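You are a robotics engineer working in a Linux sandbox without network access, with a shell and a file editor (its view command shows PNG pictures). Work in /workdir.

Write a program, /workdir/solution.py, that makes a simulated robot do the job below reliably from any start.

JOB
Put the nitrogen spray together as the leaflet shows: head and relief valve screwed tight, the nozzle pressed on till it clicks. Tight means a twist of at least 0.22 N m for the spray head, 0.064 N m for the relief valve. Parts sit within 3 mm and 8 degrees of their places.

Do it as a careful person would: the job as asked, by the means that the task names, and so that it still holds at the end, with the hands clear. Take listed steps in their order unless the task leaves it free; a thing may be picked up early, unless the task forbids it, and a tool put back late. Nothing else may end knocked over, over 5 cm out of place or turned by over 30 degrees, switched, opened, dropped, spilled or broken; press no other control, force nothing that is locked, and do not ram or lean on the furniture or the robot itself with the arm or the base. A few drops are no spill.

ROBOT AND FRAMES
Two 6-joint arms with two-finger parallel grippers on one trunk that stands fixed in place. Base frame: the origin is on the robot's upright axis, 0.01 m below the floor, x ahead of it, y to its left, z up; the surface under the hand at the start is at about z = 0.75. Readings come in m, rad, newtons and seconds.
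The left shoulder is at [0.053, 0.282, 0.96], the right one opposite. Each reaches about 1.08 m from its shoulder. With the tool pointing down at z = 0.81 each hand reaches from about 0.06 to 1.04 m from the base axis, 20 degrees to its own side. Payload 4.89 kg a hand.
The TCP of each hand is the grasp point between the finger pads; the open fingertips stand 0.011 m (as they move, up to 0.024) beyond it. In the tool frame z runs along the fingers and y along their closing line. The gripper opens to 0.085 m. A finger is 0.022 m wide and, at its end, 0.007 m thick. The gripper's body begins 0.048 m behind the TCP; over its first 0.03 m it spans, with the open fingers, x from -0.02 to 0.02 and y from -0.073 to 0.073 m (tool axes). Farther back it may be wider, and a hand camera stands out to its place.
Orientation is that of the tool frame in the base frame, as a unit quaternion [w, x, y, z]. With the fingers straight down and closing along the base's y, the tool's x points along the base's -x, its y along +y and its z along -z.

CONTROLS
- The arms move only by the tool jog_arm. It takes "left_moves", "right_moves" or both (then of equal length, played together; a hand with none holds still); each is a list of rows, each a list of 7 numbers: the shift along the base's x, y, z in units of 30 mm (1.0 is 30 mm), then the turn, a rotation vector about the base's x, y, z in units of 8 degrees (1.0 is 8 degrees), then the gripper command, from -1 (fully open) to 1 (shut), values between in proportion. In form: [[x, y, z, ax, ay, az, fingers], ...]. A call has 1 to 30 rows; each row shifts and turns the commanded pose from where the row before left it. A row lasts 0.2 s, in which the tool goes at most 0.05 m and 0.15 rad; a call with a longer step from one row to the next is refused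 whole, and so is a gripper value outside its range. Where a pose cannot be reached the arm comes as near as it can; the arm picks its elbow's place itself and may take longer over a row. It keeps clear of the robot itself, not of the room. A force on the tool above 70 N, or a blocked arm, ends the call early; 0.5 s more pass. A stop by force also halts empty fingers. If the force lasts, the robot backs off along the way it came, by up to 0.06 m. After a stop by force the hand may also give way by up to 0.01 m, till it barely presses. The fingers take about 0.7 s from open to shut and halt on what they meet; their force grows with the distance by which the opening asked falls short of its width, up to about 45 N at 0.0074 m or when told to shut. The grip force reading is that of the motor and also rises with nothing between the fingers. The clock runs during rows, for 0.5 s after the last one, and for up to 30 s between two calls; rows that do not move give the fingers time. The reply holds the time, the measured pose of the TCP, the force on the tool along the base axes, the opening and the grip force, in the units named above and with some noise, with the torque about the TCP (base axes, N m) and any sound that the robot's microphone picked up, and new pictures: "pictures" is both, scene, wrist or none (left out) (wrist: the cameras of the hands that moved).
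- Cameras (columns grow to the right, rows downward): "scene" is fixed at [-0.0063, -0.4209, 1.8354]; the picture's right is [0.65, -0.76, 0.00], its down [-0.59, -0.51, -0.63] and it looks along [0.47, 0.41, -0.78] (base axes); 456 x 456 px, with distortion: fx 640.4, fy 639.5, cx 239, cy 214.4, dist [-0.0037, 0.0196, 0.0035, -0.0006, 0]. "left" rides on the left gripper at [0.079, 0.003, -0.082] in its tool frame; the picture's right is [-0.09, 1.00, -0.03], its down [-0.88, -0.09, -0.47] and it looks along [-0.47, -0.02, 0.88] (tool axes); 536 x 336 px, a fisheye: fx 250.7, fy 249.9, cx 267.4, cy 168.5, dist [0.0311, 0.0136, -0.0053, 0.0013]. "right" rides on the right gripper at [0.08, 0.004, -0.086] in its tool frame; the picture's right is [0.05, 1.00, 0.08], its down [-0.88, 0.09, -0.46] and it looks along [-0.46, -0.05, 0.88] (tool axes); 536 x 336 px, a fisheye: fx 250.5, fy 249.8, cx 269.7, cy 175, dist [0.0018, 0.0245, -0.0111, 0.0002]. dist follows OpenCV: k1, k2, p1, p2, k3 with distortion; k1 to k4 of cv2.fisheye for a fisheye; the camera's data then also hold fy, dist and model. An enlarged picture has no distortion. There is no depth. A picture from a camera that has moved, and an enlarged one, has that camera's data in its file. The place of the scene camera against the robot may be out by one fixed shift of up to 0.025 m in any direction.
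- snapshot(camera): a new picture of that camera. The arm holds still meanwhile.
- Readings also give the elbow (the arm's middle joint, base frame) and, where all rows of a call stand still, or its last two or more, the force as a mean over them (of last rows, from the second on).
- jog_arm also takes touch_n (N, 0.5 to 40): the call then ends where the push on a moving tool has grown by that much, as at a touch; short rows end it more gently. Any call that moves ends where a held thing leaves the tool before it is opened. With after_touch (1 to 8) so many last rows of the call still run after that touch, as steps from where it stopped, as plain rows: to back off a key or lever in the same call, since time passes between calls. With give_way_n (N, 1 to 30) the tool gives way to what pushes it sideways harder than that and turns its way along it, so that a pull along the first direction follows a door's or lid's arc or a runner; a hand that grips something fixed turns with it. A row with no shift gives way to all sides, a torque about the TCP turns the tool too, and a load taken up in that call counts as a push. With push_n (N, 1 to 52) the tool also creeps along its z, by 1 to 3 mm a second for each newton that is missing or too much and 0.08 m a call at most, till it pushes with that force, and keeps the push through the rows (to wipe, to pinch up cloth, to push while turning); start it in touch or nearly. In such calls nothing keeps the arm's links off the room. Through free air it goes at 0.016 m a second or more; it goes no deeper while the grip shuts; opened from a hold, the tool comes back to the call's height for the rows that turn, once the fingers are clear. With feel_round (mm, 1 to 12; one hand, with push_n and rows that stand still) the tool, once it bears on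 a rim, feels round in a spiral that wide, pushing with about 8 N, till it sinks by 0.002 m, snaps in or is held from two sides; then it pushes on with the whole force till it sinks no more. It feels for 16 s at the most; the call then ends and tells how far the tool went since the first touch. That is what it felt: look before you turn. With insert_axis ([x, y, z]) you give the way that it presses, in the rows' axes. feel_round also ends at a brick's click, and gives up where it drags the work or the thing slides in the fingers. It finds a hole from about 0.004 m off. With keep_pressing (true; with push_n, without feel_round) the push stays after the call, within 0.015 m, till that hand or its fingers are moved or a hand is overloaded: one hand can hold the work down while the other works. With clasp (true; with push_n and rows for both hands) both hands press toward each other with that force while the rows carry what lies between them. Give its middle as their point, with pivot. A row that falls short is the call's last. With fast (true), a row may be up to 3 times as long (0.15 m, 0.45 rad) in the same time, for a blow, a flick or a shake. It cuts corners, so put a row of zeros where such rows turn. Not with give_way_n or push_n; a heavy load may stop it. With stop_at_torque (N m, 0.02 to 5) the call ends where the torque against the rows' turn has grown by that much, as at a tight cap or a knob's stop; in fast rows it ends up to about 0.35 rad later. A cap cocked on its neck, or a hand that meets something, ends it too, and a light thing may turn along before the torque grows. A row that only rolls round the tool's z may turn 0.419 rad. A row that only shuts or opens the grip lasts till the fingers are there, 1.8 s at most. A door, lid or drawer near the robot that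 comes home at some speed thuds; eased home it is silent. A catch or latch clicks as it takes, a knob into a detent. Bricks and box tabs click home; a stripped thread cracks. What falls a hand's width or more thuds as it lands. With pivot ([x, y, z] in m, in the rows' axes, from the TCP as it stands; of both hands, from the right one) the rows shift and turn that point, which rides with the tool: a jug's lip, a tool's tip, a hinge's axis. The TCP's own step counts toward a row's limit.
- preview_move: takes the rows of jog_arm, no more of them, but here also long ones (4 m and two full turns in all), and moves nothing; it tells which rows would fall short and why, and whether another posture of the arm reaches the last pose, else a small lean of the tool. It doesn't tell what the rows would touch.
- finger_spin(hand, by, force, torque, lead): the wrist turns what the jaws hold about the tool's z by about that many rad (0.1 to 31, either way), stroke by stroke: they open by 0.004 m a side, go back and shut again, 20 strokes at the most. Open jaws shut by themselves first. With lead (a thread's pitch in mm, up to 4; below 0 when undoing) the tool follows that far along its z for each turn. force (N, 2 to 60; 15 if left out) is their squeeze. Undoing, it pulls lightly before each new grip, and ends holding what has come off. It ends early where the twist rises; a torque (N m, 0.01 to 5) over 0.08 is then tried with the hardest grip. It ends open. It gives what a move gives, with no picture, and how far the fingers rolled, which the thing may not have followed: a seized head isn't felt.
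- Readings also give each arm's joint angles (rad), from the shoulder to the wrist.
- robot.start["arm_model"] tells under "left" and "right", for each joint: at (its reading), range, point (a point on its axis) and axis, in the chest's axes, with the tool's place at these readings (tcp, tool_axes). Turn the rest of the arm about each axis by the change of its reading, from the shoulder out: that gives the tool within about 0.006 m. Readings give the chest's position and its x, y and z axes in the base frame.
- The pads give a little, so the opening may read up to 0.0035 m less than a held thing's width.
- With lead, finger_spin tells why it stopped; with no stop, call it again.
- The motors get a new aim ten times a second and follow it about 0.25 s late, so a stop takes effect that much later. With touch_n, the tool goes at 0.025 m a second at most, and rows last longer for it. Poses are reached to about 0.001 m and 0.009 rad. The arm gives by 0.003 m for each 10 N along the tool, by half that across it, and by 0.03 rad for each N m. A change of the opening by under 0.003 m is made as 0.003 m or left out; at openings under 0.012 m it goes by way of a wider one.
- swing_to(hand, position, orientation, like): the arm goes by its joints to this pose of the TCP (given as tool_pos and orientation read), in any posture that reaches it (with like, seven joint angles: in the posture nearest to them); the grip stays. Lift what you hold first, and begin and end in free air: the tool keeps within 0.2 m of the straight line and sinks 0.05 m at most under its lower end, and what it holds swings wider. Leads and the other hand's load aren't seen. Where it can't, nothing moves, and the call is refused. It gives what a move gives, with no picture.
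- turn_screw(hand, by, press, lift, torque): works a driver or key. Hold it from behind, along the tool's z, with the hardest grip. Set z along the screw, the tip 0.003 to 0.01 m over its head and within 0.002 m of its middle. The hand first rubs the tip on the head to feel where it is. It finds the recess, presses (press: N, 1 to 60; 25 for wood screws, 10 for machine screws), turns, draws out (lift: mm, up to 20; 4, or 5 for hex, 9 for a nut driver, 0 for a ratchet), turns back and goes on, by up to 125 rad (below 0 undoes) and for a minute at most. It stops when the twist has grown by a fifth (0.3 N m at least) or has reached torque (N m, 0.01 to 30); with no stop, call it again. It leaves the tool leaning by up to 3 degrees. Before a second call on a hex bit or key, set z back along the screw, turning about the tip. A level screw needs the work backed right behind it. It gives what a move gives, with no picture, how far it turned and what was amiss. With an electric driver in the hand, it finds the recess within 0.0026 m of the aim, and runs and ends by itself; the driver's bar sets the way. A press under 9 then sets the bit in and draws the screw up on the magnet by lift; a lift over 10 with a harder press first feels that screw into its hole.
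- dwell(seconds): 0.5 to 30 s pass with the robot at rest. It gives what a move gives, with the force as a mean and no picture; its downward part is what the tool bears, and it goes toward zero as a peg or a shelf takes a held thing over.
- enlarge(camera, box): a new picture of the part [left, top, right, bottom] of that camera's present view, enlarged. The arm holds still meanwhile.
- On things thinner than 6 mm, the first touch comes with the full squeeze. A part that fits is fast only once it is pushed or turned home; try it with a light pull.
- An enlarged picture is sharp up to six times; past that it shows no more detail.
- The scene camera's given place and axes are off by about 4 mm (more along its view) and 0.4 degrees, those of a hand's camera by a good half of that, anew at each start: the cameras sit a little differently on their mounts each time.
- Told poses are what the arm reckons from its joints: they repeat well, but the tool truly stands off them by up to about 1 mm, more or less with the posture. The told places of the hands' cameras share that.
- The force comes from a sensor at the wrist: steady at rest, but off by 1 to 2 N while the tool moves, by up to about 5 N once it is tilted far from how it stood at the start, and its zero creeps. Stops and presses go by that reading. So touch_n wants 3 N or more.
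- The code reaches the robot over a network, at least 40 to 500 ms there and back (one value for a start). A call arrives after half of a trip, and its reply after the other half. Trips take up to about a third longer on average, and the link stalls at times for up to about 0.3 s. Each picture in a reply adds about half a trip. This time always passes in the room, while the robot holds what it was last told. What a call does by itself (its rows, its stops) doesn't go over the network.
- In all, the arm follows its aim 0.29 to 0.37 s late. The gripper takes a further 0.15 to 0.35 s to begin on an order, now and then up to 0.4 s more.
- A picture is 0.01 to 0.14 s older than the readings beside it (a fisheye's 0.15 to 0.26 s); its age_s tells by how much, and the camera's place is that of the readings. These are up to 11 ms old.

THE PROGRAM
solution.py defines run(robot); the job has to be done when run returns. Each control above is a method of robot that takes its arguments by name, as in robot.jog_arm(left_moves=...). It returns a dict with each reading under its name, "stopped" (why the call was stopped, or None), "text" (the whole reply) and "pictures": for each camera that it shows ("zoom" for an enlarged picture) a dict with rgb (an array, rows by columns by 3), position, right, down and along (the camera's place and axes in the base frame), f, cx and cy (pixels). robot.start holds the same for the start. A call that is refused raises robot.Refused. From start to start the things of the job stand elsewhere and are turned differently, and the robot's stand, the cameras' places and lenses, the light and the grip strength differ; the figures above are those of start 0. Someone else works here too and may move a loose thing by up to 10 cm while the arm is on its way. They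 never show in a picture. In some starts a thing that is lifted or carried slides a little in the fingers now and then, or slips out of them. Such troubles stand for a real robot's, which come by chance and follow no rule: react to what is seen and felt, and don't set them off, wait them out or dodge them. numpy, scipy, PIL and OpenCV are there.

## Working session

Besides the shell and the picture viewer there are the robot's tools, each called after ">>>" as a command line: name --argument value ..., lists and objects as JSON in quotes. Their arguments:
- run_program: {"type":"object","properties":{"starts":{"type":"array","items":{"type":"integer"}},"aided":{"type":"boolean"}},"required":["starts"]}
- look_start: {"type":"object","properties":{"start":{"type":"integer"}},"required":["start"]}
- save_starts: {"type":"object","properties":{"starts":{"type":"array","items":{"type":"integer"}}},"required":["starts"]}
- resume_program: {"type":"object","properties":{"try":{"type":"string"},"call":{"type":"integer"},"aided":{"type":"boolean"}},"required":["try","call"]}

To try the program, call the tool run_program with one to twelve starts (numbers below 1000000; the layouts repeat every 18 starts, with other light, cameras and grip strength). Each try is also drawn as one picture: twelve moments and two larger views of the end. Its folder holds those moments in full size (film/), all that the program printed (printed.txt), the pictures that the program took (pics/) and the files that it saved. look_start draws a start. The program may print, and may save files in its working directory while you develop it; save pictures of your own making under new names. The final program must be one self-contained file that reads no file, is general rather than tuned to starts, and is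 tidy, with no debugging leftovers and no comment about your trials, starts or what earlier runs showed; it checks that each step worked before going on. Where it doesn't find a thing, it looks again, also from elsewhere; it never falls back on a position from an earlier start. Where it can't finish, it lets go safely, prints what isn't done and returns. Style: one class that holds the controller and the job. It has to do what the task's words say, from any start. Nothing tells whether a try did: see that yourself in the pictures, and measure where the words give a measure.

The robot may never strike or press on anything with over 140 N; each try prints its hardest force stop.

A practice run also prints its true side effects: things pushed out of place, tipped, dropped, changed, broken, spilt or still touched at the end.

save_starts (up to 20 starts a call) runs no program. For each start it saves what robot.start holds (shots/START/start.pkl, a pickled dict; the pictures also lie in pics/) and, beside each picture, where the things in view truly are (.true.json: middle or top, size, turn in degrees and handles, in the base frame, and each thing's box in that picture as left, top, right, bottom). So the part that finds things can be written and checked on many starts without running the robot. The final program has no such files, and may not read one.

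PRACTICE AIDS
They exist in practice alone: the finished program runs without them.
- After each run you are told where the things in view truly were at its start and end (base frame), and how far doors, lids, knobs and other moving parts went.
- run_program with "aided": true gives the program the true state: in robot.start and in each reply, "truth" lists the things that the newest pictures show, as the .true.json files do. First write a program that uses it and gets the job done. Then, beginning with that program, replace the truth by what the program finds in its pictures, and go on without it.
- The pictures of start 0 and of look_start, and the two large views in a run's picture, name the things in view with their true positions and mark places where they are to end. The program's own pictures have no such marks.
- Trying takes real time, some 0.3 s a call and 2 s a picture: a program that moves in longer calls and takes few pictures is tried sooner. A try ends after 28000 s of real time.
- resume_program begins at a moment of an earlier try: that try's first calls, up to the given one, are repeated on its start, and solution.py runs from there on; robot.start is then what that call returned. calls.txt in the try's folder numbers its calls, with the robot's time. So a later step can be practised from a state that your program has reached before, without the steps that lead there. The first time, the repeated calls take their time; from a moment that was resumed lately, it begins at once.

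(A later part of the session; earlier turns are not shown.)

```bash
cd /workdir; cat dev/m2.py
```

```text
    # ---------------------------------------------------------------- pictures

    def zoom(self, hand, point, size):
        """A view from the hand's camera round a point, about size metres wide."""
        lens = self.arms[hand].lens
        ray = placed(inv(self.tool(hand) @ self.arms[hand].mount), point)
        middle = [lens["cx"], lens["cy"]] + lens["f"] * unit(ray[:2]) * np.arctan2(norm(ray[:2]), ray[2])
        limit = np.array(lens["rgb"].shape[1::-1])
        half = int(np.clip(lens["f"] * np.arctan(size / 2 / norm(ray)), 43, limit.min() / 2))
        left, top = np.clip(middle.astype(int) - half, 0, limit - 2 * half).tolist()
        reply = self.call("enlarge", camera=hand, box=[left, top, left + 2 * half, top + 2 * half])
        picture = reply["pictures"]["zoom"]
        near = [each for each in HANDS if each == hand or norm(self.tool(each)[:3, 3] - point) < 0.2]
        return Record(
            hand=hand, camera=camera_pose(picture), f=picture["f"], middle=np.array([picture["cx"], picture["cy"]]),
            rgb=cv2.GaussianBlur(np.float32(picture["rgb"]), (0, 0), 0.8), tints={},
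            grippers=[piece(placed(self.tool(each), corners)).faces
                      for each in near for corners in hand_boxes(self.width(each))])

    def viewpoints(self, hand, point, distance, rises=(72, 55, 38), ignore=()):
        """Tool poses from which the camera looks at the point, their lines of sight, and how cramped each line is."""
        sights = directions(12, rises)
        steps = np.linspace(0.015, distance, 40)[:, None]
        ray = point + steps[..., None] * sights
        room = np.minimum(self.gap(ray, ignore), self.arm_gap(OTHER[hand], ray)) / np.minimum(steps / 2, 0.025)
        cramped = 1 - np.clip(room.min(axis=0), -0.5, 1)
        axes = axes_of(-directions(6, (70, 52, 35))[:, None], heading(angles(12))).reshape(-1, 3, 3)
        local = -sights @ axes
        inward = np.arctan2(-local[..., 0], local[..., 2])
        which, sight = np.nonzero((inward > radians(2)) & (inward < radians(21)) & (abs(local[..., 1]) < 0.42))
        poses = pose_of(point + distance * sights[sight] - axes[which] @ self.arms[hand].mount[:3, 3], axes[which])
        usable = (self.posture(hand, poses).slack > 0.05) & (poses[:, 2, 3] > self.floor + 0.11)
        return poses[usable], sights[sight][usable], cramped[sight][usable]

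    def look_round(self, hand, point, size, ignore=()):
        """Close views of a point from three sides."""
        poses, sights, cramped = self.viewpoints(hand, point, 0.23, ignore=ignore)
        penalty, views = 3 * cramped + self.random.uniform(0, 0.2, len(poses)), []
        for _ in range(3):
            index = self.go_to_best(hand, poses, self.effort(hand, poses) + penalty)
            if index is None:
                break
            views.append(self.zoom(hand, point, size))
            penalty += 8 * np.maximum(0.75 - norm(sights - sights[index]), 0)
        return views

    def balance_white(self, hand, views):
        """Takes the brighter half of wide views, which is table, for neutral."""
        colours = np.vstack([view.rgb[::6, ::6].reshape(-1, 3) for view in views]) + 1
        colours = colours[colours.max(axis=1) < 250]
        colours = colours[colours.sum(axis=1) > np.median(colours.sum(axis=1))]
        self.arms[hand].white = np.median(colours / colours.mean(axis=1, keepdims=True), axis=0)

    def tint(self, view, name):
        """How much each pixel has the named colour, from 0 to 1."""
        if name not in view.tints:
            red, green, blue = np.moveaxis(np.log(view.rgb / self.arms[view.hand].white + 12), -1, 0)
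            warm, yellow, bright = red - green, green - blue, np.maximum(np.maximum(red, green), blue)
            measure = {
                "brass": lambda: np.minimum(yellow - 0.3, 0.4 + 0.2 * yellow - warm),
                "red": lambda: warm - 0.25 * np.maximum(yellow, 0) - 0.33,
                "blue": lambda: -1.5 * (yellow + 0.4 * warm + 0.38),
                "board": lambda: -3 * (yellow + warm + 0.16),
                "dark": lambda: (np.percentile(bright[::4, ::4], 60) - bright - 0.6) / 3,
            }[name]()
            view.tints[name] = np.float32(np.clip(0.5 + 2 * measure, 0, 1))
        return view.tints[name]

    def eye(self, view):
        return view.camera @ self.arms[view.hand].correction

    def project(self, view, points):
        eye = self.eye(view)
        ray = (points - eye[:3, 3]) @ eye[:3, :3]
        return view.middle + view.f * ray[..., :2] / np.maximum(ray[..., 2:], 1e-3)

    def rays(self, view, pixels):
        return unit(np.insert((pixels - view.middle) / view.f, 2, 1, axis=-1) @ self.eye(view)[:3, :3].T)

    def sees(self, view, points, ignore=()):
        """Whether each point is in the picture, clear of the grippers and of the things not to be ignored."""
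        pixels, eye = self.project(view, points), self.eye(view)[:3, 3]
        seen = ((pixels > 3) & (pixels < np.array(view.rgb.shape[1::-1]) - 4)).all(axis=1)
        for faces in view.grippers:
            seen[seen] = ~hidden_by(faces, eye, points[seen])
        ray = points[seen] + np.geomspace(0.003, 0.13, 12)[:, None, None] * unit(eye - points[seen])
        seen[seen] = self.gap(ray, ignore).min(axis=0) > -0.001
        return seen

    def vote(self, views, points, tint, ignore=()):
        """Per view and point: 1 where the picture has the tint there, 0 where not, NaN where it is not seen."""
        votes = np.full((len(views), len(points)), np.nan)
        for row, view in zip(votes, views):
            seen = self.sees(view, points, ignore)
            column, line = np.round(self.project(view, points[seen])).astype(int).T
            row[seen] = self.tint(view, tint)[line, column] > 0.5
        return votes

    def clouds(self, views, tint, low, high, step, radius, ignore=()):
        """Clusters of the cells between two corners that have the tint in the views; the densest first."""
        cells = [np.zeros((0, 3))]
        for view in views:
            eye = self.eye(view)[:3, 3]
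            far = norm((low + high) / 2 - eye)
            skip = max(1, int(0.8 * step * view.f / far))
            rays = self.rays(view, skip * np.argwhere(self.tint(view, tint)[::skip, ::skip] > 0.5)[:, ::-1])
            for distance in np.arange(0.05, far + norm(high - low) / 2, step):
                points = eye + distance * rays
                cells.append(points[((points > low) & (points < high)).all(axis=1)])
        shape = ((high - low) / step).astype(int) + 1
        numbers = np.unique(np.ravel_multi_index(((np.vstack(cells) - low) / step).astype(int).T, shape))
        cells = low + step * (np.column_stack(np.unravel_index(numbers, shape)) + 0.5)
        hits = sum(ndimage.map_coordinates(self.tint(view, tint), self.project(view, cells).T[::-1], order=0) > 0.5
                   for view in views)
        cells = cells[hits >= 2]
        votes = self.vote(views, cells, tint, ignore)
        needed = np.maximum(2, 0.7 * np.isfinite(votes).sum(axis=0))
        cells = cells[(np.nansum(votes, axis=0) >= needed) & (self.gap(cells, ignore) > 0.002)]
        while len(cells) > 5:
            some = cells[::1 + len(cells) // 500]
            centre = some[KDTree(some).query_ball_point(some, radius, return_length=True).argmax()]
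            for _ in range(3):
                cloud = cells[norm(cells - centre) < radius]
                centre = cloud.mean(axis=0)
            yield cloud
            cells = cells[norm(cells - centre) > radius + 0.015]

    # ---------------------------------------------------------------- fitting shapes to pictures

    def whole(self, name):
        return [name, *self.fitted] if name == "canister" else [name]

    def outline(self, view, name, pose, count=None):
        """Per piece, of the first count: its tint, visible points of its outline and their normals in the picture."""
        eye = placed(inv(pose), self.eye(view)[:3, 3]) / self.scale
        pieces, points, normals, owners = self.shapes[name][:count], [], [], []
        for index, part in enumerate(pieces):
            if part.outlined:
                pixels = self.project(view, placed(pose, self.scale * part.points))
                loop = cv2.convexHull(np.float32(pixels), returnPoints=False)[:, 0]
                loop = np.append(loop, loop[0])
                sides = np.diff(pixels[loop], axis=0)
                length = np.append(0, np.cumsum(norm(sides)))
                stops = np.linspace(0, length[-1], int(np.clip(length[-1] / 6, 8, 80)) + 2)[1:-1]
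                points += [np.stack([np.interp(stops, length, part.points[loop, k]) for k in range(3)], axis=1)]
                normals += [unit(sides[np.searchsorted(length, stops) - 1] @ [[0, -1], [1, 0]])]
                owners += [index] * len(stops)
        points, normals, owners = np.vstack(points), np.vstack(normals), np.array(owners)
        seen = self.sees(view, placed(pose, self.scale * points), self.whole(name))
        for index, part in enumerate(pieces):
            if part.faces is not None:
                others = seen & (owners != index)
                seen[others] = ~hidden_by(part.faces, eye, points[others])
        return [(pieces[index].tint, self.scale * points[seen & (owners == index)], normals[seen & (owners == index)])
                for index in np.unique(owners[seen])]

    def edges(self, view, outline, pose, reach):
        """Rows of outline point, normal, the picture's edge along that normal, and its weight: 0 if there is none."""
        rows = [np.zeros((0, 7))]
        for tint, points, normals in outline:
            span = int(np.clip(reach * view.f / norm(placed(pose, points[0]) - view.camera[:3, 3]), 4, 100))
            steps = np.arange(-span - 1, span + 2)
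            pixels = self.project(view, placed(pose, points))
            across = pixels[:, None] + steps[:, None] * normals[:, None]
            aside = 1.5 * (normals @ [[0, 1], [-1, 0]])[:, None]
            colour = sum(sample(view.rgb, across + k * aside) for k in (-1, 0, 1)) / 3
            strength = norm(colour[:, 2:] - colour[:, :-2]) / (norm(colour.mean(axis=1))[:, None] + 40)
            if tint:
                amount = sample(self.tint(view, tint), across)
                fall = ndimage.uniform_filter1d(amount[:, :-2] - amount[:, 2:], 5, axis=1)
                strength = (strength + 0.5 * fall) * np.clip(fall / 0.06, 0, 1)
            best = 1 + (strength * np.exp(-(steps[1:-1] / span) ** 2))[:, 1:-1].argmax(axis=1)
            before, peak, after = (strength[np.arange(len(best)), best + k] for k in (-1, 0, 1))
            fine = np.clip((after - before) / np.maximum(4 * peak - 2 * before - 2 * after, 1e-6), -1, 1)
            rows.append(np.column_stack([points, normals, dot(normals, pixels) + best - span + fine,
                                         (peak > 0.035) * (1.0 if tint else 0.4)]))
        return np.vstack(rows)

    def misfit(self, view, pose, rows):
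        return dot(rows[:, 3:5], self.project(view, placed(pose, rows[:, :3]))) - rows[:, 5]

    def fit(self, name, pose, views, freedom=ANY_WAY, reaches=(4, 3, 2, 1.2, 0.7, 0, 0), count=None):
        """Moves the pose till the outline lies on the pictures' edges, sought within each reach (mm) in turn.

        Gives the pose and its match: the share of the outline that lies on edges.
        """
        for turn, reach in enumerate(reaches):
            if turn % 3 == 0:
                outlines = [self.outline(view, name, pose, count) for view in views]
            found = [self.edges(view, outline, pose, reach / 1000) for view, outline in zip(views, outlines)]
            trust, pivot = np.vstack(found)[:, 6], self.middle(name, pose)
            if np.count_nonzero(trust) < 8:
                return Record(pose=pose, match=0.0)
            errors, slopes = [], []
            for view, rows in zip(views, found):
                errors += [self.misfit(view, pose, rows)]
                pull = np.column_stack([self.misfit(view, shifted(pose, 1e-5 * axis), rows) - errors[-1]
                                        for axis in (X, Y, Z)])
                slopes += [1e5 * np.hstack([pull, np.cross(placed(pose, rows[:, :3]) - pivot, pull) / 0.02])]
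            errors, slopes, step = np.concatenate(errors), np.vstack(slopes) @ freedom.T, np.zeros(len(freedom))
            for _ in range(4):
                weights = trust / (1 + ((errors + slopes @ step) / max(1.0, 1.5 * reach)) ** 2)
                step = -np.linalg.solve(slopes.T * weights @ slopes + 1e6 * np.eye(len(freedom)),
                                        slopes.T @ (weights * errors))
            motion = step @ freedom
            pose = pose_of(pivot + motion[:3], turned(motion[3:] / 0.02)) @ shifted(pose, -pivot)
        return Record(pose=pose, match=np.mean((trust > 0) * np.exp(-((errors + slopes @ step) / 2.5) ** 2)))

    def guesses(self, name, views, near):
        """Rough poses of a loose part, from where its colour shows near a point."""
        thing = THINGS[name]
        reach = self.metres(35 + 0.6 * thing.span)
        low, high = np.maximum(near - reach, [-9, -9, self.floor - 0.008]), near + reach
        radius = {"valve": 0.016, "nozzle": 0.016}.get(name, self.metres(0.7 * thing.span))
        clouds = self.clouds(views, thing.pieces[0].tint, low, high, 0.003 if name == "head" else 0.002, radius, [name])
        for cloud in itertools.islice(clouds, 2):
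            if name == "tube":
                a, b = cloud[self.random.integers(len(cloud), size=(2, 100))]
                on_line = norm(np.cross(cloud[:, None] - a, unit(b - a + 1e-9))) < 0.004
                lengths = [len(np.unique((cloud[on] @ unit(way) / 0.004).round())) for on, way in zip(on_line.T, b - a)]
                rod = cloud[on_line[:, np.argmax(lengths + 0.001 * on_line.sum(axis=0))]]
                centre = rod.mean(axis=0)
                longest = np.linalg.svd(rod - centre, full_matrices=False)[2][0]
                yield [pose_of(centre + tip * way, axes_of(way, X + 0.1 * Y)) for way in (longest, -longest)
                       for along in [(rod - centre) @ way]
                       for tip in (along.min(), *along.max() - self.metres([89, 116]))]
            else:
                ways = directions(4, [65]) if name == "ring" else np.vstack([directions(10, [0]), -Z])
                poses = pose_of(cloud.mean(axis=0) - self.metres(thing.middle) * ways, axes_of(ways, X + Z))
                if name == "head":
                    level = max(self.floor - poses[0, 2, 3], 0) * Z
                    poses = np.concatenate([poses, shifted(poses[0], level + 0.011 * heading(angles(6)))])
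                yield poses

    def spill(self, name, pose, views):
        """Share of the outline of the part's coloured body beyond which that colour goes on, as on a plug's lead."""
        beyond = [[False]]
        for view in views:
            for tint, points, normals in self.outline(view, name, pose, 1):
                margin = 0.002 * view.f / norm((pose - view.camera)[:3, 3])
                pixels = self.project(view, placed(pose, points)) + margin * normals
                beyond.append(sample(self.tint(view, tint), pixels[None])[0] > 0.5)
        return np.concatenate(beyond).mean()

    def belief(self, name, views, fit):
        """A fit's match, lessened where the part would be mostly hidden, inside something, or a bit of a look-alike."""
        if name == "canister" or self.is_at_seat(name, fit.pose):
            return fit.match
        points, radii = np.hsplit(self.spheres(name, fit.pose), [3])
        seen = np.mean([self.sees(view, points, [name]) for view in views])
        room = np.minimum(self.height(points), self.gap(points, set(PARTS) - set(self.fitted))) - radii[:, 0]
        spill = 0 if name == "head" else self.spill(name, fit.pose, views)  # its shadow is as dark as the head
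        return fit.match * min(seen / 0.65, 1) * (room.min() > -0.005) * max(1 - 3 * spill, 0)

    def recognise(self, name, views, guesses, freedom=ANY_WAY):
        """The most believable fit that any of the rough poses leads to."""
        def best(fits, count):
            fits = [Record(pose=fit.pose, match=self.belief(name, views, fit)) for fit in fits]
            return sorted(fits, key=lambda fit: -fit.match)[:count]

        if name in ("head", "nozzle"):
            bodies = [self.fit(name, pose, views, reaches=(9, 7, 5, 3, 2, 1), count=1) for pose in guesses]
            start = self.middle(name, guesses[0])
            body = max(bodies, key=lambda fit: fit.match - (norm(self.middle(name, fit.pose) - start) > 0.025)).pose
            guesses = [body, body @ pose_of(self.metres(1.9 * THINGS[name].middle * Z), axes_of(-Z, X))]
        if {"head", "nozzle"} & set(self.whole(name)):
            fits = [self.fit(name, pose, views, freedom, (4, 2, 1))
                    for body in guesses for pose in spun(body, angles(30))]
        else:
            fits = [self.fit(name, pose, views, freedom, (7, 5, 3, 2, 1)) for pose in guesses]
        return best([self.fit(name, fit.pose, views, freedom) for fit in best(fits, 4)], 1)[0]
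```

```bash
cd /workdir; cat dev/m3.py
```

```text
    # ---------------------------------------------------------------- finding things

    def overview(self, centre):
        """Wide views of the table round a point, from high up, three with each hand."""
        views = []
        for hand in HANDS:
            self.make_room(hand)
            side = np.sign(self.arms[hand].base[1]) * Y
            for back, out in ((0.16, 0.15), (0.08, 0.26), (0, 0.15)):
                place = [centre[0] - back, centre[1], 1.1] + out * side
                pulls, homeward = np.arange(0, 0.3, 0.02), unit((self.arms[hand].base - place) * (1 - Z))
                poses = pose_of(place + pulls[:, None] * homeward, axes_of(-Z, side))
                if self.go_to_best(hand, poses, pulls) is not None:
                    views.append(self.zoom(hand, np.array([*centre[:2], 0.75]) + 0.1 * side, 0.55))
        return views

    def find_board(self, views):
        """Pose of the large blue-green patch on the table, or None."""
        for hand in {view.hand for view in views}:
            self.balance_white(hand, [view for view in views if view.hand == hand])
        cells = grid([0.4, -0.6, 0.75], [1.05, 0.6, 0.751], 0.006)[:, :, 0]
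        covered = np.zeros(cells.shape[:2], bool)
        for view in views:
            board = np.float32((self.tint(view, "board") > 0.5) & (self.tint(view, "dark") < 0.6))
            covered |= cv2.remap(board, np.float32(self.project(view, cells)), None, cv2.INTER_NEAREST) > 0
        patches, count = ndimage.label(ndimage.binary_opening(covered, iterations=3))
        if count == 0:
            return None
        patch = cells[patches == 1 + np.bincount(patches.ravel())[1:].argmax()]
        middle, sides, angle = cv2.minAreaRect(np.float32(patch[:, :2]))
        if not 0.35 < max(sides) < 0.65:
            return None
        return spun(pose_of([*middle, 0.75]), radians(angle + 90 * (sides[1] > sides[0])))

    def find_bores(self, views):
        """Dark round openings high over the board, such as the canister's and the tube stand's."""
        cells = placed(self.poses["board"], grid([-0.22, -0.17, 0.075], [0.22, 0.17, 0.145], 0.004))
        rim = 0.0135 * heading(angles(8))
        contrast = []
        for view in views:
            light = np.log(view.rgb.mean(axis=2) + 12)
            around = [sample(light, self.project(view, cells.reshape(len(cells), -1, 3) + off))
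                      for off in [*rim, *(0.3 * rim[::2])]]
            step = (np.min(around[:8], axis=0) - np.max(around[8:], axis=0)).reshape(cells.shape[:3])
            contrast.append(ndimage.maximum_filter(np.clip(step, 0, 1), (3, 3, 1)))
        score, bores = ndimage.gaussian_filter(np.sqrt(contrast).mean(axis=0), 1), []
        while score.max() > 0.35 and len(bores) < 2:
            bores.append(cells[np.unravel_index(score.argmax(), score.shape)])
            score[norm((cells - bores[-1])[..., :2]) < 0.04] = 0
        return sorted(bores, key=lambda bore: -bore[2])

    def find_leaflet(self, views):
        """Half-spaces that enclose the leaning leaflet, from its print seen in pairs of pictures; or None."""
        sift, points = cv2.SIFT_create(contrastThreshold=0.02), [np.zeros((0, 3))]
        marks = [sift.detectAndCompute(cv2.convertScaleAbs(view.rgb[..., 1], alpha=160 / np.median(view.rgb)), None)
                 for view in views]
        for pair in itertools.combinations([k for k, mark in enumerate(marks) if len(mark[0]) > 2], 2):
            matches = cv2.BFMatcher().knnMatch(marks[pair[0]][1], marks[pair[1]][1], k=2)
            matches = [(a.queryIdx, a.trainIdx) for a, b in matches if a.distance < 0.8 * b.distance]
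            if matches:
                a, b = (self.rays(views[k], np.array([marks[k][0][i].pt for i in column]))
                        for k, column in zip(pair, zip(*matches)))
                first, second = (self.eye(views[k])[:3, 3] for k in pair)
                across = np.cross(a, b)
                depth = dot(np.cross(second - first, b), across) / (dot(across, across) + 1e-12)
                points.append((first + depth[:, None] * a)[abs(unit(across) @ (second - first)) < 0.004])
        points = np.vstack(points)
        local = placed(inv(self.poses["board"]), points)
        points = points[(abs(local[:, 2] - 0.16) < 0.14) & (norm(local) < 0.65) & (abs(local[:, 1]) > 0.13)]
        if len(points) < 30:
            return None
        a, b, c = points[self.random.integers(len(points), size=(3, 300))]
        near = abs(dot(points[:, None] - a, unit(np.cross(b - a, c - a) + 1e-9 * Z))) < 0.005
        points = points[near[:, near.sum(axis=0).argmax()]]
        middle = points.mean(axis=0)
        normal = np.linalg.eigh(np.cov(points.T))[1][:, 0]
        normal *= np.sign(normal[2])
        if len(points) < 30 or normal[2] > 0.8:
            return None
        along = unit(np.cross(normal, Z))
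        back = np.cross(along, Z)
        low, high = np.sort(points @ along)[[2, -3]]
        spare = max(LEAFLET_WIDTH - high + low, 0.03)
        top = max(self.floor + LEAFLET_HEIGHT, np.sort(points[:, 2])[-3] + 0.015)
        rear = back @ middle + (top - middle[2]) * normal[2] / norm(normal[:2]) + 0.06
        return np.array([[*normal, normal @ middle + 0.002], [*along, high + spare], [*-along, spare - low],
                         [*Z, top], [*back, rear]])

    def calibrate(self, hand, views):
        """Corrects the camera's place on the hand till its views of the canister's bore agree.

        Gives the bore's middle and the things' scale.
        """
        self.make_room(hand)
        arm, canister, found = self.arms[hand], self.poses["canister"], []
        bore = self.middle("canister", canister)

        def add(view):
            fit = self.fit("canister", canister, [view], SHIFT, (10, 8, 5, 3, 1, 0, 0))
            if fit.match > 0.7:
                found.append((view, self.edges(view, self.outline(view, "canister", fit.pose), fit.pose, 0)))
            return fit.match > 0.7

        def misfits(x):
            arm.correction = pose_of(x[:3], turned(x[3:6]))
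            pose = shifted(canister, x[6:9]) @ np.diag([1 + x[9], 1 + x[9], 1, 1])
            return np.concatenate([self.misfit(view, pose, rows) * np.sqrt(60 / len(rows)) for view, rows in found]
                                  + [x[:6] * 2000])

        poses, _, cramped = self.viewpoints(hand, bore, 0.17, ignore=["canister"])
        penalty, good = 5 * cramped, 0
        for _ in range(9):
            index = self.go_to_best(hand, poses, 0.3 * self.effort(hand, poses) + penalty) if good < 5 else None
            if index is None:
                break
            good += add(self.zoom(hand, bore, 0.09))
            penalty += (poses[:, :3, :3] * poses[index, :3, :3]).sum(axis=1) @ [1, 1, 4]
        for view in views:
            if view.hand == hand:
                add(view)
        if len(found) < 4:
            raise RuntimeError(f"the {hand} camera has too few views of the canister")
        x = least_squares(misfits, np.zeros(10), loss="soft_l1").x
        misfits(x)
        return np.append(bore + x[6:9], self.scale * (1 + x[9]))

    def note_furniture(self, views):
        """Finds board, canister and leaflet in wide views; tells whether all three were there."""
        board = self.find_board(views)
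        if board is None:
            return False
        self.poses["board"] = board
        bores, leaflet = self.find_bores(views), self.find_leaflet(views)
        if len(bores) < 2 or leaflet is None:
            return False
        self.leaflet = leaflet
        board = self.fit("board", board, views, UPRIGHT, (20, 15, 10, 6, 4)).pose
        self.note("board", spun(board, pi * (placed(inv(board), bores[1])[0] > 0)))
        self.note("canister", pose_of(bores[0] - self.metres(THINGS["canister"].middle * Z)))
        return True

    def survey(self):
        """Finds everything on the table and calibrates both hand cameras."""
        for hand in HANDS:
            self.rise(hand, max(1.11 - self.tool(hand)[2, 3], 0), step=0.03, rest=3)
        ahead = np.array([0.72, 0, 0.75])
        board = self.find_board([self.zoom(hand, ahead, 1.0) for hand in HANDS])
        for aside in (0, 0.08, -0.08, 0.16, -0.16):
            views = self.overview(ahead + (aside + (0 if board is None else board[1, 3])) * Y - abs(aside) / 2 * X)
            if self.note_furniture(views):
                break
            board = self.find_board(views)
        else:
            raise RuntimeError("the board, the canister or the leaflet was not found")
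        *bore, self.scale = np.mean([self.calibrate(hand, views) for hand in HANDS[::-1]], axis=0)
        self.note("canister", pose_of(bore - self.metres(THINGS["canister"].middle * Z)))
        board = self.fit("board", self.poses["board"], views, UPRIGHT, (10, 6, 4, 0)).pose
        self.note("board", shifted(board, (self.poses["canister"] - board)[2, 3] * Z))
        leaflet = self.find_leaflet(views)
        if leaflet is not None:
            self.leaflet = leaflet
        for name in ("head", "nozzle", "valve", "tube", "ring"):
            self.spot(name, views)

    def spot(self, name, views):
        """Looks closely wherever wide views may show the thing; tells whether it was found."""
        return any(self.inspect(name, place) for place in self.candidates(name, views))

    def candidates(self, name, views):
        """A few places at which wide views may show the thing, the likeliest first."""
        mark, level = name, self.floor
        if name == "canister":
            if not self.fitted:
                return self.find_bores(views)[:1]
            mark = "head" if "head" in self.fitted else "ring"
            level = self.poses[mark][2, 3]
        low, high, step = (0.008, 0.04, 0.004) if mark == "head" else (-0.008, 0.07, 0.0025)
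        clouds = self.clouds(views, THINGS[mark].pieces[0].tint, np.array([0.2, -0.75, level + low]),
                             np.array([1.15, 0.75, level + high]), step,
                             0.014 if mark == "nozzle" else self.metres(0.7 * THINGS[mark].span), self.whole(name))
        return [cloud.mean(axis=0) for cloud in itertools.islice(clouds, 3)]

    def close_views(self, name, point, margin):
        """Views round a point, by the first hand that gets two or more; wider than the thing by margin mm."""
        for hand in self.nearer_first(point):
            self.make_room(hand)
            views = self.look_round(hand, point, self.metres(1.3 * THINGS[name].span + margin), self.whole(name))
            if len(views) >= 2:
                return views
        return []

    def inspect_canister(self, near):
        """Looks closely for the canister's top near a point, and notes its pose if it is there."""
        views, pose = self.close_views("canister", near, 60), self.poses["canister"]
        if not views:
            return False
        pose = self.fit("canister", shifted(pose, (near - pose[:3, 3]) * (1 - Z)), views, SLIDE, (9, 7, 5, 3)).pose
        best = self.recognise("canister", views, [pose], SLIDE_AND_TURN if "head" in self.fitted else SLIDE)
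        if best.match > GOOD_MATCH:
            self.note("canister", best.pose)
        return best.match > GOOD_MATCH

    def inspect(self, name, near, expected=None):
        """Looks closely for the thing near a point, and notes its pose if it is there."""
        if name == "canister":
            return self.inspect_canister(near)
        views, tracked = self.close_views(name, near, 60 if expected is None else 30), None
        if not views:
            return False
        if expected is not None and name != "head" and self.is_at_seat(name, expected):
            tracked = self.track_canister(views, 2)
            views = tracked.views if tracked else views
        best = Record(match=0.0)
        if expected is not None:
            best = self.fit(name, expected, views)
            best.match = self.belief(name, views, best)
        for guesses in self.guesses(name, views, near) if best.match < 0.6 else ():
            best = max(best, self.recognise(name, views, guesses), key=lambda fit: fit.match)
            if best.match > 0.6:
                break
        if best.match < GOOD_MATCH:
            return False
        self.note(name, best.pose)
        if self.is_seated(name, aside=0.003 if tracked else 0.04):
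            upright = pose_of(axes=axes_of(Z, best.pose[:3, 0]))
            upright = shifted(upright, self.focus(name, best.pose) - self.focus(name, upright))
            self.note(name, self.fit(name, upright, views, UPRIGHT, (1, 0, 0)).pose)
            if not tracked:
                off = (self.poses[name] - self.seat(name, "loose"))[:3, 3]
                self.note("canister", shifted(self.poses["canister"], off * (1 - Z)))
        return True

    def search(self, name):
        """Finds a thing whose place is not known, looking ever wider."""
        centre = self.poses.get(name, self.poses["board"])[:3, 3]
        for off in ([0, 0, 0], [0.05, 0.05, 0], [0.05, 0.3, 0], [0.05, -0.3, 0], [-0.2, 0.2, 0], [-0.2, -0.2, 0]):
            if self.spot(name, self.overview(np.clip(centre + off, [0.5, -0.4, 0], [0.85, 0.4, 1]))):
                return
            centre = self.poses["board"][:3, 3]
        raise RuntimeError(f"the {name} was not found")
```

```bash
cd /workdir; sed -n 1,250p dev/m4.py
```

```text
    # ---------------------------------------------------------------- handling parts

    def seat(self, name, level):
        """The part's pose on its seat, at one of the seat's heights."""
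        seat = THINGS[name].seat
        under = self.poses[seat.on]
        return pose_of(placed(under, self.metres([seat.x, 0, getattr(seat, level)])), axes_of(Z, under[:3, 0]))

    def is_at_seat(self, name, pose):
        return (THINGS[name].seat.on in self.whole("canister") and pose[2, 2] > 0.8
                and norm(self.focus(name, pose) - self.focus(name, self.seat(name, "loose"))) < 0.035)

    def is_seated(self, name, level="loose", aside=0.003):
        """Whether the part stands straight on its seat, no higher than the given level."""
        pose = self.poses[name]
        if not self.is_at_seat(name, pose):
            return False
        off = self.focus(name, pose) - self.focus(name, self.seat(name, level))
        return norm(off[:2]) < aside and -0.011 < off[2] < 0.003 and pose[2, 2] > np.cos(radians(12))

    def holds(self, pose, place, opening, leans):
        """Tool poses in the part's frame that grip it by a handle, and what speaks against each."""
        width, front, aside = self.metres([place.width, place.front, RING_WALL * (place.kind == "wall")])
        frame = np.eye(4)
        if place.kind == "endwise":
            frame = pose_of(width / 2 * Z, axes_of(heading(bearing(pose[2, :3]) + pi / 2), Z))
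        elif place.kind == "spout":
            frame = pose_of(self.metres(SPOUT_ROOT), axes_of(SPOUT_AXIS, Z))
        pose = pose @ frame
        lying, tilts = place.kind != "wall" and abs(pose[2, 2]) < 0.85, place.tilts
        if not lying:
            leans, tilts = range(0, 360, 15), [90] if place.kind == "wall" else [90, 70] if pose[2, 2] > 0 else [-45]
        lean, tilt, flip = np.array(list(itertools.product(radians(leans), radians(tilts), (1, -1)))).T
        side, cos, sin = heading(bearing(pose[2, :3]) + lean), np.cos(tilt)[:, None], np.sin(tilt)[:, None]
        along = -sin * Z - cos * side
        tip = (front + HALF_FINGER * cos) * Z + HALF_FINGER * (abs(sin) - 1) * side + aside * np.cross(Z, side)
        holds = pose_of(tip - finger_length(width) * along, axes_of(along, flip[:, None] * (sin * side - cos * Z)))
        if not lying:
            return frame @ holds, 0.5 * (pi / 2 - tilt) + 0.5 * (flip < 0)
        short = np.maximum(0.001 - self.pad_height(pose @ holds, opening), 0) / (side @ pose[2, :3])
        costs = 0.5 * abs(tilt - pi / 4) + 0.5 * (flip < 0) + abs(lean) + 100 * short
        deep_enough = short < HALF_FINGER - min(0.002, width / 3)
        return frame @ shifted(holds, short[:, None] * side)[deep_enough], costs[deep_enough]

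    def over_seat(self, name, way, spin, level="clear"):
        """The tool's pose when the part, in this grip and so far turned, is at one of its seat's heights."""
        return spun(self.seat(name, level), spin) @ way.hold

    def spins(self, name, way, leeway=0.0):
        """Turns about the seat's axis with which the part gets within leeway of it in this grip, the best first."""
        hand, spins = way.hand, angles(36)
        clear, loose = (self.over_seat(name, way, spins, level) for level in ("clear", "loose"))
        high, low = shifted(clear, (LONGEST_SLIDE - leeway) * Z), shifted(loose, (way.early + leeway) * Z)
        room = np.min([self.elbow_room(hand, poses, way.width + spare, [name])
                       for poses, spare in ((high, 0), (low, 0), (low, 0.011), (low @ DRAWN_BACK, 0.011))], axis=0)
        cost = (0.3 * self.effort(hand, clear) - 60 * np.minimum(room, 0.02)
                - 2 * np.minimum(self.posture(hand, clear).slack, 0.5))
        order = np.argsort(cost + (name == "nozzle") * abs(wrap(spins)))
        return spins[order][room[order] > 0]

    def grasps(self, name, pose, variety=0.0, leans=(0,), least=0.0):
        """Ways to grip the part where it is, with at least so much room to spare, the best first.

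        variety shuffles the order, and leans are those of the fingers round a lying part, in degrees.
        """
        known, ways = self.poses[name], []
        self.note(name, pose)
        for (rank, place), spare in itertools.product(enumerate(THINGS[name].handles), (0.018, 0.008)):
            width, early = self.metres([place.width, place.early])
            holds, costs = self.holds(pose, place, width + spare, leans)
            poses, ignore = pose @ holds, [name] if place.kind == "wall" else []
            stages = [(0, 0.002)] + [(lift, spare + 0.003) for lift in (0, 0.015, 0.03, 0.05)]
            for hand in HANDS if len(holds) else ():
                room = np.min([self.elbow_room(hand, shifted(poses, lift * Z), width + gap, ignore)
                               for lift, gap in stages], axis=0)
                cost = (costs + rank + (spare < 0.01) + self.random.uniform(0, variety, len(poses))
                        + 0.15 * self.effort(hand, poses) - 40 * np.minimum(room, 0.012)
                        - np.minimum(self.posture(hand, poses).slack, 0.5))
                ways += [Record(hand=hand, hold=holds[k], width=width, opening=width + spare, early=early,
                                to_mount=place.to_mount, cost=cost[k] - 1000 * min(room[k], 0))
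                         for k in np.flatnonzero(room > least)]
        self.note(name, known)
        return sorted(ways, key=lambda way: way.cost)

    def direct(self, name, ways):
        """Those grasps with which the part can go straight onto its seat."""
        return (way for way in ways if way.to_mount and len(self.spins(name, way)) > 1)

    def held_pose(self, hand):
        return self.tool(hand) @ inv(self.arms[hand].hold)

    def close_up(self, hand, name, pose):
        return self.zoom(hand, self.middle(name, pose), self.metres(1.2 * THINGS[name].span + 30))

    def hover(self, hand, pose, opening, height=0.05):
        """Brings the hand, so far open, to rest over a pose; tells whether it got there."""
        self.make_room(hand)
        self.grip(hand, opening)
        return self.travel(hand, shifted(pose, height * Z), rest=5)

    def pick(self, name, way):
        """From above the part: checks its place, grips and lifts it; tells whether the hand has it."""
        hand, arm, pose = way.hand, self.arms[way.hand], self.poses[name]
        round_from_above = name in ("ring", "valve", "tube") and abs(pose[2, 2]) > 0.85
        view = self.close_up(hand, name, pose)
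        fit = max((self.fit(name, pose, [view], SLIDE if round_from_above else SLIDE_AND_TURN, reaches)
                   for reaches in ((2, 1.5, 1, 0, 0), (10, 8, 6, 4, 3, 2, 1, 0, 0))), key=lambda fit: fit.match)
        if fit.match < GOOD_MATCH:
            return False
        self.note(name, fit.pose)
        grasp = fit.pose @ way.hold
        if self.elbow_room(hand, grasp[None], way.opening, [name])[0] < -0.004:
            return False
        if not self.lower_to(hand, grasp) or not self.close_on(hand, way.width) or self.rise(hand, 0.05):
            self.let_go(hand, way.opening)
            return False
        arm.held, arm.hold, self.news = name, way.hold, ""
        return True

    def close_on(self, hand, width):
        """Shuts the fingers; tells whether they met something of this width."""
        return -min(0.004, 0.6 * width) < self.grip(hand, 0) - width < 0.003

    def lower_to(self, hand, goal):
        """Takes the open fingers straight down to a grasp; tells whether they got there, or nearly."""
        self.move(hand, shifted(goal, np.clip((self.tool(hand) - goal)[2, 3], 0, 0.035) * Z), step=0.008)
        if self.move(hand, goal, step=0.005, touch_n=5):
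            short = (self.tool(hand) - goal)[2, 3]
            self.rise(hand, 0.001)
            return short < 0.002
        self.settle(hand, goal, 0.0006)
        return True

    def load(self, hand, count=1):
        """The push from below and the torque about the vertical on the resting tool, as means of some readings."""
        readings = []
        while len(readings) < count:
            if readings:
                self.follow(hand, [])
            readings.append([self.reading[f"{hand}_{kind}"][2] for kind in ("contact_force", "wrist_torque")])
        push, torque = np.mean(readings, axis=0)
        return Record(push=push, torque=torque)

    def ease(self, hand, free):
        """Takes the push off the tool; free is its load in free air."""
        for _ in range(3):
            push = self.load(hand).push - free.push
            if push > 4:
                self.rise(hand, ARM_GIVE * (push - 2), step=0.006, rest=2)

    def let_go(self, hand, opening=None, backwards=False):
        """Opens the fingers and takes them clear, upwards or back along themselves."""
        arm = self.arms[hand]
        if arm.held:
            self.note(arm.held, self.held_pose(hand))
            if self.has_lost(hand):
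                del self.solids[arm.held]
        arm.held = None
        self.grip(hand, opening or self.width(hand) + 0.011)
        self.move(hand, self.tool(hand) @ DRAWN_BACK if backwards else shifted(self.tool(hand), 0.04 * Z), step=0.012)

    def shoves(self, name):
        """Hands, poses and shifts with which shut fingertips can push a part to a better place; the best first.

        An upright side of the pads pushes best, as a face that overhangs a round part soon jams on it.
        """
        body, middle = self.spheres(name, self.poses[name]), self.middle(name, self.poses[name])
        off, radii, choices = body[:, :3] - middle, body[:, 3], []
        leans = list(itertools.product((-40, -20, 0, 20, 40), range(-54, 55, 18), (0, 90, 180, 270)))
        axes = Rotation.from_euler("YXZ", leans, degrees=True).as_matrix()
        for way in heading(angles(24)):
            path = np.linspace(middle, middle + 0.045 * way, 6)
            room = (self.gap(path[:, None] + off, [name]) - radii).min(axis=1)
            if room.min() < min(room[0], 0) - 0.001 or (self.height(path[-1] + off) - radii).min() < -0.004:
                continue
            merit = min(room[-1], 0.05) - 2 * max(self.overreach(path[-1] + 0.08 * Z) + 0.06, 0)
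            merit += 0.003 * min(len(self.grasps(name, shifted(self.poses[name], 0.038 * way))), 10)
            aside = abs(off @ np.cross(way, Z)) - radii
            rear, touch = ((off @ way - radii)[aside < limit].min(initial=0) for limit in (0.014, 0))
            poses = pose_of(middle + (rear - 0.017) * way, axes_of(-Z, way) @ axes) @ pose_of(-finger_length(0) * Z)
            shift = (touch - rear + 0.054) * way
            low = np.minimum(self.pad_height(poses, 0), self.pad_height(shifted(poses, shift), 0))
            for hand in HANDS:
                free = shifted(poses, (0.0025 - low)[:, None] * Z)
                for share, lift in ((0, 0), (1, 0), (0.33, 0), (0.67, 0), (0, 0.05), (1, 0.05)):
                    there = shifted(free, share * shift + lift * Z)
                    free = free[self.elbow_room(hand, there, 0, [name] if share else []) > 0.001]
                costs = 0.1 * self.effort(hand, free) - 30 * merit + 3 * abs(free[:, :3, 2] @ way)
                costs += 0.5 * abs(free[:, :3, 1] @ way)
                choices += [(cost, hand, pose, shift) for cost, pose in zip(costs, free)]
        return [choice[1:] for choice in sorted(choices, key=lambda choice: choice[0])]

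    def shove(self, name):
        """Pushes a part out of a place where it cannot be gripped."""
        for hand, pose, shift in self.shoves(name)[:4]:
            if self.hover(hand, pose, 0):
                if self.lower_to(hand, pose):
                    self.move(hand, shifted(pose, shift), step=0.004, touch_n=8)
                    self.note(name, shifted(self.poses[name], 0.7 * (self.tool(hand) - pose)[:3, 3]))
                self.rise(hand, 0.05)
                return

    def fetch(self, name):
        """Grips a far-off part in whatever way can be reached and draws it nearer; tells whether there was a way."""
        body, middle = self.spheres(name, self.poses[name]), self.middle(name, self.poses[name])
        leans = np.array(list(itertools.product(range(0, 360, 15), np.linspace(-70, 70, 15))))
        axes, choices = axes_of(-Z, X) @ Rotation.from_euler("ZY", leans, degrees=True).as_matrix(), []
        for hand, opening in itertools.product(HANDS, (0.03, 0.045, 0.06, 0.08)):
            poses = pose_of(middle, axes) @ pose_of((0.006 - finger_length(opening)) * Z)
            low = np.minimum(self.pad_height(poses, opening), self.pad_height(poses, 0))
            poses = shifted(poses, np.maximum(0.001 - low, 0)[:, None] * Z)
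            room = np.min([self.elbow_room(hand, shifted(poses, lift * Z), opening - gap)
                           for lift, gap in ((0, 0), (0, 0.008), (0.015, 0.008), (0.05, 0))], axis=0)
            costs = 30 * opening + abs(radians(leans[:, 1])) - np.minimum(self.posture(hand, poses).slack, 0.5)
            choices += [(costs[k], hand, poses[k], opening) for k in np.flatnonzero(room > 0)]
        for _, hand, pose, opening in sorted(choices, key=lambda choice: choice[0])[:4]:
            shifts = np.vstack([far * heading(angles(24)) for far in (0.05, 0.1, 0.15)])
            paths = body[:, None, None, :3] + np.linspace(0.2 * shifts, shifts, 5)
            room = (self.gap(paths, [name]) - body[:, None, None, 3]).min(axis=(0, 1))
            shift = shifts[np.argmin(norm(middle + shifts - self.arms[hand].base) - 3 * np.minimum(room, 0.06))]
            if self.hover(hand, pose, opening):
                if self.lower_to(hand, pose) and self.grip(hand, 0) > 0.001 and not self.rise(hand, 0.012):
                    self.solids.pop(name)
                    self.travel(hand, shifted(pose, shift + 0.015 * Z), step=0.012)
                    self.rise(hand, -0.025, step=0.002, touch_n=4)
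                    self.note(name, shifted(self.poses[name], (self.tool(hand) - pose)[:3, 3]))
                self.let_go(hand, opening)
                return True
        return False

    def level_ring(self):
        """Presses on both sides of a ring that hangs aslant on the canister's neck."""
        seat, opening = self.seat("ring", "home")[:3, 3], self.metres(2 * RING_WALL) - 0.002
        place = seat + (self.metres(6) + finger_length(opening)) * Z
        poses = spun(pose_of(place, axes_of(-Z, self.poses["ring"][:3, 2])), radians([90, -90, 60, -60, 120, -120]))
        for hand, pose in itertools.product(self.nearer_first(seat), poses):
            if self.elbow_room(hand, pose[None], opening, ["ring"])[0] > 0 and self.hover(hand, pose, opening):
                self.lower_to(hand, pose)
                self.rise(hand, 0.05)
                return

    def dislodge(self, name):
        """Shifts a part that cannot be gripped by a handle where it is."""
        if name == "ring" and self.is_at_seat(name, self.poses[name]):
            self.level_ring()
        elif self.overreach(self.middle(name, self.poses[name]) + 0.08 * Z) < -0.06 or not self.fetch(name):
            self.shove(name)

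    def draw_canister_near(self):
        """Moves the canister a little, if it stands too far off to be worked on from above."""
```

```bash
cd /workdir; sed -n 251,480p dev/m4.py
```

```text
        shifts = np.vstack([far * heading(angles(16)) for far in np.arange(0, 0.11, 0.02)])
        for attempt in range(3):
            pose = self.poses["canister"]
            excess = self.overreach(pose[:3, 3] + shifts + 0.25 * Z)
            if excess[0] < -0.024:
                return
            room = self.gap(pose[:3, 3] + np.multiply.outer([0.5, 1], shifts), ["canister"]).min(axis=0)
            shift = shifts[np.argmin(np.maximum(excess, -0.035) - 2 * np.minimum(room, 0.045) + 0.1 * norm(shifts))]
            for way in self.grasps("canister", pose, attempt)[:4]:
                grasp = pose @ way.hold
                if self.hover(way.hand, grasp, way.opening):
                    if self.lower_to(way.hand, grasp) and self.close_on(way.hand, way.width):
                        self.move(way.hand, *shifted(grasp, [0.004 * Z, 0.004 * Z + shift, shift]), touch_n=15)
                        self.note("canister", shifted(pose, (self.tool(way.hand) - grasp)[:3, 3] * (1 - Z)))
                    self.let_go(way.hand, way.opening)
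                    break
            self.find_canister_again()

    def resting_places(self, hand):
        """Poses on free spots in which the held part can be laid down, the best first."""
        arm, board, opening = self.arms[hand], self.poses["board"], self.width(hand) + 0.012
        name, spots = arm.held, placed(board, grid([-0.2, -0.18, 0], [0.21, 0.19, 0.01], 0.06).reshape(-1, 3))
        body, choices = self.spheres(name, np.eye(4)), []
        for rank, rise in enumerate(radians(THINGS[name].rests)):
            across = heading(angles(12) + pi / 2)
            axes = axes_of(np.cos(rise) * heading(angles(12)) + np.sin(rise) * Z, np.array([across, -across]))
            poses = pose_of(spots[:, None, None], axes).reshape(-1, 4, 4)
            poses = spun(poses, pi / 2 - bearing(arm.hold[:3] @ [0.01, 0, 1, 0]))
            poses = shifted(poses, poses[:, :3, 3] - self.middle(name, poses))
            points = placed(poses, body[:, :3])
            drop = self.height(points * (1 - Z) + self.floor * Z)
            poses = shifted(poses, (self.floor - drop - points[..., 2] + body[:, 3]).max(axis=1)[:, None] * Z)
            room = (self.gap(placed(poses, body[:, :3]), [name]) - body[:, 3]).min(axis=1)
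            poses, room = (each[(room > 0.02) & (np.ptp(drop, axis=1) < 0.001)] for each in (poses, room))
            fall = np.clip(-self.pad_height(poses @ arm.hold, opening), 0, 0.005)
            poses = shifted(poses, fall[:, None] * Z)
            free = np.min([self.elbow_room(hand, shifted(poses @ arm.hold, lift * Z), opening, [name])
                           for lift in (0.002, 0.05)], axis=0) > 0
            cost = (rank + norm((poses - self.tool(hand))[:, :2, 3]) / 2 + norm((poses - board)[:, :2, 3])
                    + 100 * fall - 3 * np.minimum(room, 0.07) + self.random.uniform(0, 0.1, len(poses)))
            choices += zip(cost[free], poses[free])
        return [pose for _, pose in sorted(choices, key=lambda choice: choice[0])]

    def put_down(self, hand):
        """Lays the held part down, if possible so that it can next go straight onto its seat."""
        name, poses = self.arms[hand].held, []
        if not self.has_lost(hand):
            self.make_room(hand)
            poses = self.resting_places(hand)
        handy = (pose for pose in poses[:60] if any(self.direct(name, self.grasps(name, pose))))
        for pose in itertools.chain(itertools.islice(handy, 3), poses[:40:4]):
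            if self.travel(hand, shifted(pose @ self.arms[hand].hold, 0.05 * Z)) or self.has_lost(hand):
                break
        if not self.has_lost(hand):
            body = self.spheres(name, self.held_pose(hand))
            self.rise(hand, (body[:, 3] - self.height(body[:, :3])).max() - 0.006, step=0.002, touch_n=4)
        self.let_go(hand)

    def has_lost(self, hand):
        return self.width(hand) < 0.001 or "left the tool" in self.news

    def side_view(self, hand, point, size):
        """A view of what the hand is doing at a point, taken by the other hand from across its own line of sight."""
        helper = OTHER[hand]
        own = unit((self.tool(hand) @ self.arms[hand].mount)[:3, 3] - point)
        ignore = [self.arms[hand].held, "canister", "ring", "tube"]
        options = [self.viewpoints(helper, point, distance, (38, 24), ignore) for distance in (0.26, 0.34, 0.45)]
        poses, sights, cramped = map(np.concatenate, zip(*options))
        cost = (0.5 * self.effort(helper, poses) + 3 * cramped + 3 * (sights @ own) ** 2
                + 4 * norm(poses[:, :3, 3] - point))
        return [] if self.go_to_best(helper, poses, cost) is None else [self.zoom(helper, point, size)]

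    def track_canister(self, views, needed=1):
        """Refits the canister with all that is on it; gives None if fewer views than needed show it.

        Else it gives those views, each made to agree with the canister, and the height by which they saw it too high.
        """
        known, agreeing = self.poses["canister"], []
        freedom = ANY_WAY[[True, True, len(views) > 1, False, False, "head" in self.fitted]]
        seen = self.fit("canister", known, views, freedom, (4, 3, 3, 2, 2)).pose
        pose = shifted(seen, (known - seen)[2, 3] * Z)
        for view in views:
            sideways = axes_of(self.middle("canister", seen) - view.camera[:3, 3], X + Y).T[:2] @ SHIFT
            fit = self.fit("canister", seen, [view], sideways, (3, 2, 1, 0, 0))
            if fit.match > 0.35:
                agreeing.append(Record(**{**vars(view), "camera": shifted(view.camera, (pose - fit.pose)[:3, 3])}))
        if len(agreeing) < needed:
            return None
        self.note("canister", pose)
        return Record(views=agreeing, too_high=(seen - known)[2, 3])

    def fit_held(self, hand, views):
        """Fits the held part, which may have slid or swung a little between the pads; None if it is not there."""
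        name, hold, pose = self.arms[hand].held, self.arms[hand].hold, self.held_pose(hand)
        x, y, z = self.tool(hand)[:3, :3].T
        between_pads = np.array([[*x, 0, 0, 0], [*y * (name in ("ring", "tube")), 0, 0, 0], [*z, 0, 0, 0],
                                 [0, 0, 0, *y], [0, 0, 0, *pose[:3, 2] * (name in ("head", "nozzle"))]])
        fit = self.fit(name, pose, views, between_pads)
        if fit.match < 0.6:
            slides = itertools.product((-0.005, 0, 0.005), (-0.005, 0, 0.005), np.linspace(-0.24, 0.24, 7))
            fits = [self.fit(name, self.tool(hand) @ pose_of([a, 0, b], turned(turn * Y)) @ inv(hold), views,
                             between_pads, (5, 3, 2)) for a, b, turn in slides]
            again = self.fit(name, max(fits, key=lambda fit: fit.match).pose, views, between_pads)
            fit = again if again.match > fit.match + 0.05 else fit
        return fit if fit.match > 0.35 else None

    def take_aim(self, hand):
        """Measures seat and held part in the same views; names the one that is not where it should be, if any."""
        name, pose = self.arms[hand].held, self.held_pose(hand)
        self.note(name, pose)
        low = max(self.seat(name, "mouth")[2, 3], self.seat("ring", "mouth")[2, 3]) - 0.02
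        high = (self.spheres(name, pose) @ [0, 0, 1, 1]).max()
        centre, size = np.array([*pose[:2, 3], (low + high) / 2]), max(high - low, 0.06) + 0.03
        side = self.side_view(hand, centre, size)
        views = [self.zoom(hand, centre, size), *side]
        tracked, fit = self.track_canister(views), self.fit_held(hand, views)
        if not (tracked and fit):
            return "canister" if fit else name
        self.arms[hand].hold = inv(shifted(fit.pose, -tracked.too_high * Z)) @ self.tool(hand)
        return None

    def carry_to_seat(self, name, way, spins):
        """Brings the held part to rest well over its seat; gives the spin with which it got there, or None."""
        self.make_room(way.hand)
        for spin in spins[:9:3]:
            if self.travel(way.hand, shifted(self.over_seat(name, way, spin), LONGEST_SLIDE * Z), rest=3):
                return spin
            if self.has_lost(way.hand):
                break
        return None

    def insert(self, name, way, spin, offsets):
        """Lowers the held part onto its seat, trying each sideways offset; tells whether it went in."""
        hand, push = way.hand, THINGS[name].seat.push
        clear, mouth, loose = (self.over_seat(name, way, spin, level) for level in ("clear", "mouth", "loose"))
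        end = shifted(loose, way.early * Z)
        self.move(hand, clear, step=0.006)
        if self.move(hand, shifted(mouth, 0.003 * Z), step=0.005, touch_n=5):
            return False
        for off in offsets:
            self.settle(hand, shifted(mouth, 0.0025 * Z + off), 0.0004)
            free = self.load(hand)
            self.rise(hand, (end - self.tool(hand))[2, 3] - 0.002 - ARM_GIVE * push, step=0.0012, touch_n=push)
            short = (self.tool(hand) - end)[2, 3]
            self.ease(hand, free)
            if short < min(0.5 * (mouth - loose)[2, 3], 0.004) or self.has_lost(hand):
                return True
            self.rise(hand, (mouth - self.tool(hand))[2, 3] + 0.0025)
        return False

    def put_on(self, name, way):
        """Carries the held part to its seat, aims from high and from close, and sets it on; tells if it went in."""
        hand, spin, spins = way.hand, None, self.spins(name, way)
        for attempt in range(7):
            close = spin in spins
            spin = spin if close else self.carry_to_seat(name, way, spins)
            if spin is None:
                return False
            missing = self.take_aim(hand)
            way.hold = self.arms[hand].hold
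            spins = self.spins(name, way, leeway=0.003)
            if not missing and spin in spins and attempt < 6:
                offsets = [0 * Z, *0.001 * heading(angles(4) + attempt)][:5 if attempt > 1 else 1]
                if close and self.insert(name, way, spin, offsets):
                    return True
                self.move(hand, self.over_seat(name, way, spin), step=0.005, rest=3, touch_n=5)
            elif close:
                self.rise(hand, LONGEST_SLIDE)
            if missing == name or self.has_lost(hand):
                return False
            if missing:
                self.find_canister_again()
                spin, spins = None, self.spins(name, way)
        return False

    def mount(self, name):
        """Brings a part from wherever it is onto its seat."""
        for attempt in range(12):
            if name not in self.solids:
                self.search(name)
            if self.is_seated(name):
                self.count_as_fitted(name)
                return
            ways = self.grasps(name, self.poses[name], 0.25 * attempt)
            if len(ways) < 4 or attempt > 3:
                ways = self.grasps(name, self.poses[name], 0.25 * attempt, range(-40, 41, 10), -0.003)
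            direct = list(itertools.islice(self.direct(name, ways), 3))
            ways = ways[:4] if attempt % 4 < 3 else []
            way = next((way for way in direct + ways
                        if self.hover(way.hand, self.poses[name] @ way.hold, way.opening)), None)
            if way is None:
                self.dislodge(name)
            elif self.pick(name, way):
                if any(way is each for each in direct) and self.put_on(name, way):
                    self.let_go(way.hand, backwards=True)
                    self.note(name, shifted(self.poses[name], (self.seat(name, "loose") - self.poses[name])[:3, 3]))
                else:
                    self.put_down(way.hand)
            self.look_again(name)
        raise RuntimeError(f"the {name} could not be set on its seat")

    def find_canister_again(self):
        top = self.poses["head"][:3, 3] + 0.02 * Z if "head" in self.fitted else self.seat("ring", "mouth")[:3, 3]
        if not self.inspect_canister(top):
            self.search("canister")

    def look_again(self, name):
        """Looks for a part where it was last, and forgets its place if it is not there."""
        pose, canister = self.poses[name], self.poses["canister"]
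        found = self.inspect(name, self.focus(name, pose), pose)
        if not found and self.is_at_seat(name, pose):
            self.count_as_fitted(name)
            places = self.candidates("canister", self.overview(pose[:3, 3]))
            moved = [place for place in places if norm((place - canister[:3, 3])[:2]) > 0.02]
            found = any(self.inspect_canister(place) for place in moved)
            self.count_as_fitted(name, False)
            found = found and self.inspect(name, self.focus(name, self.poses[name]), self.poses[name])
        if not found:
            self.solids.pop(name, None)
```

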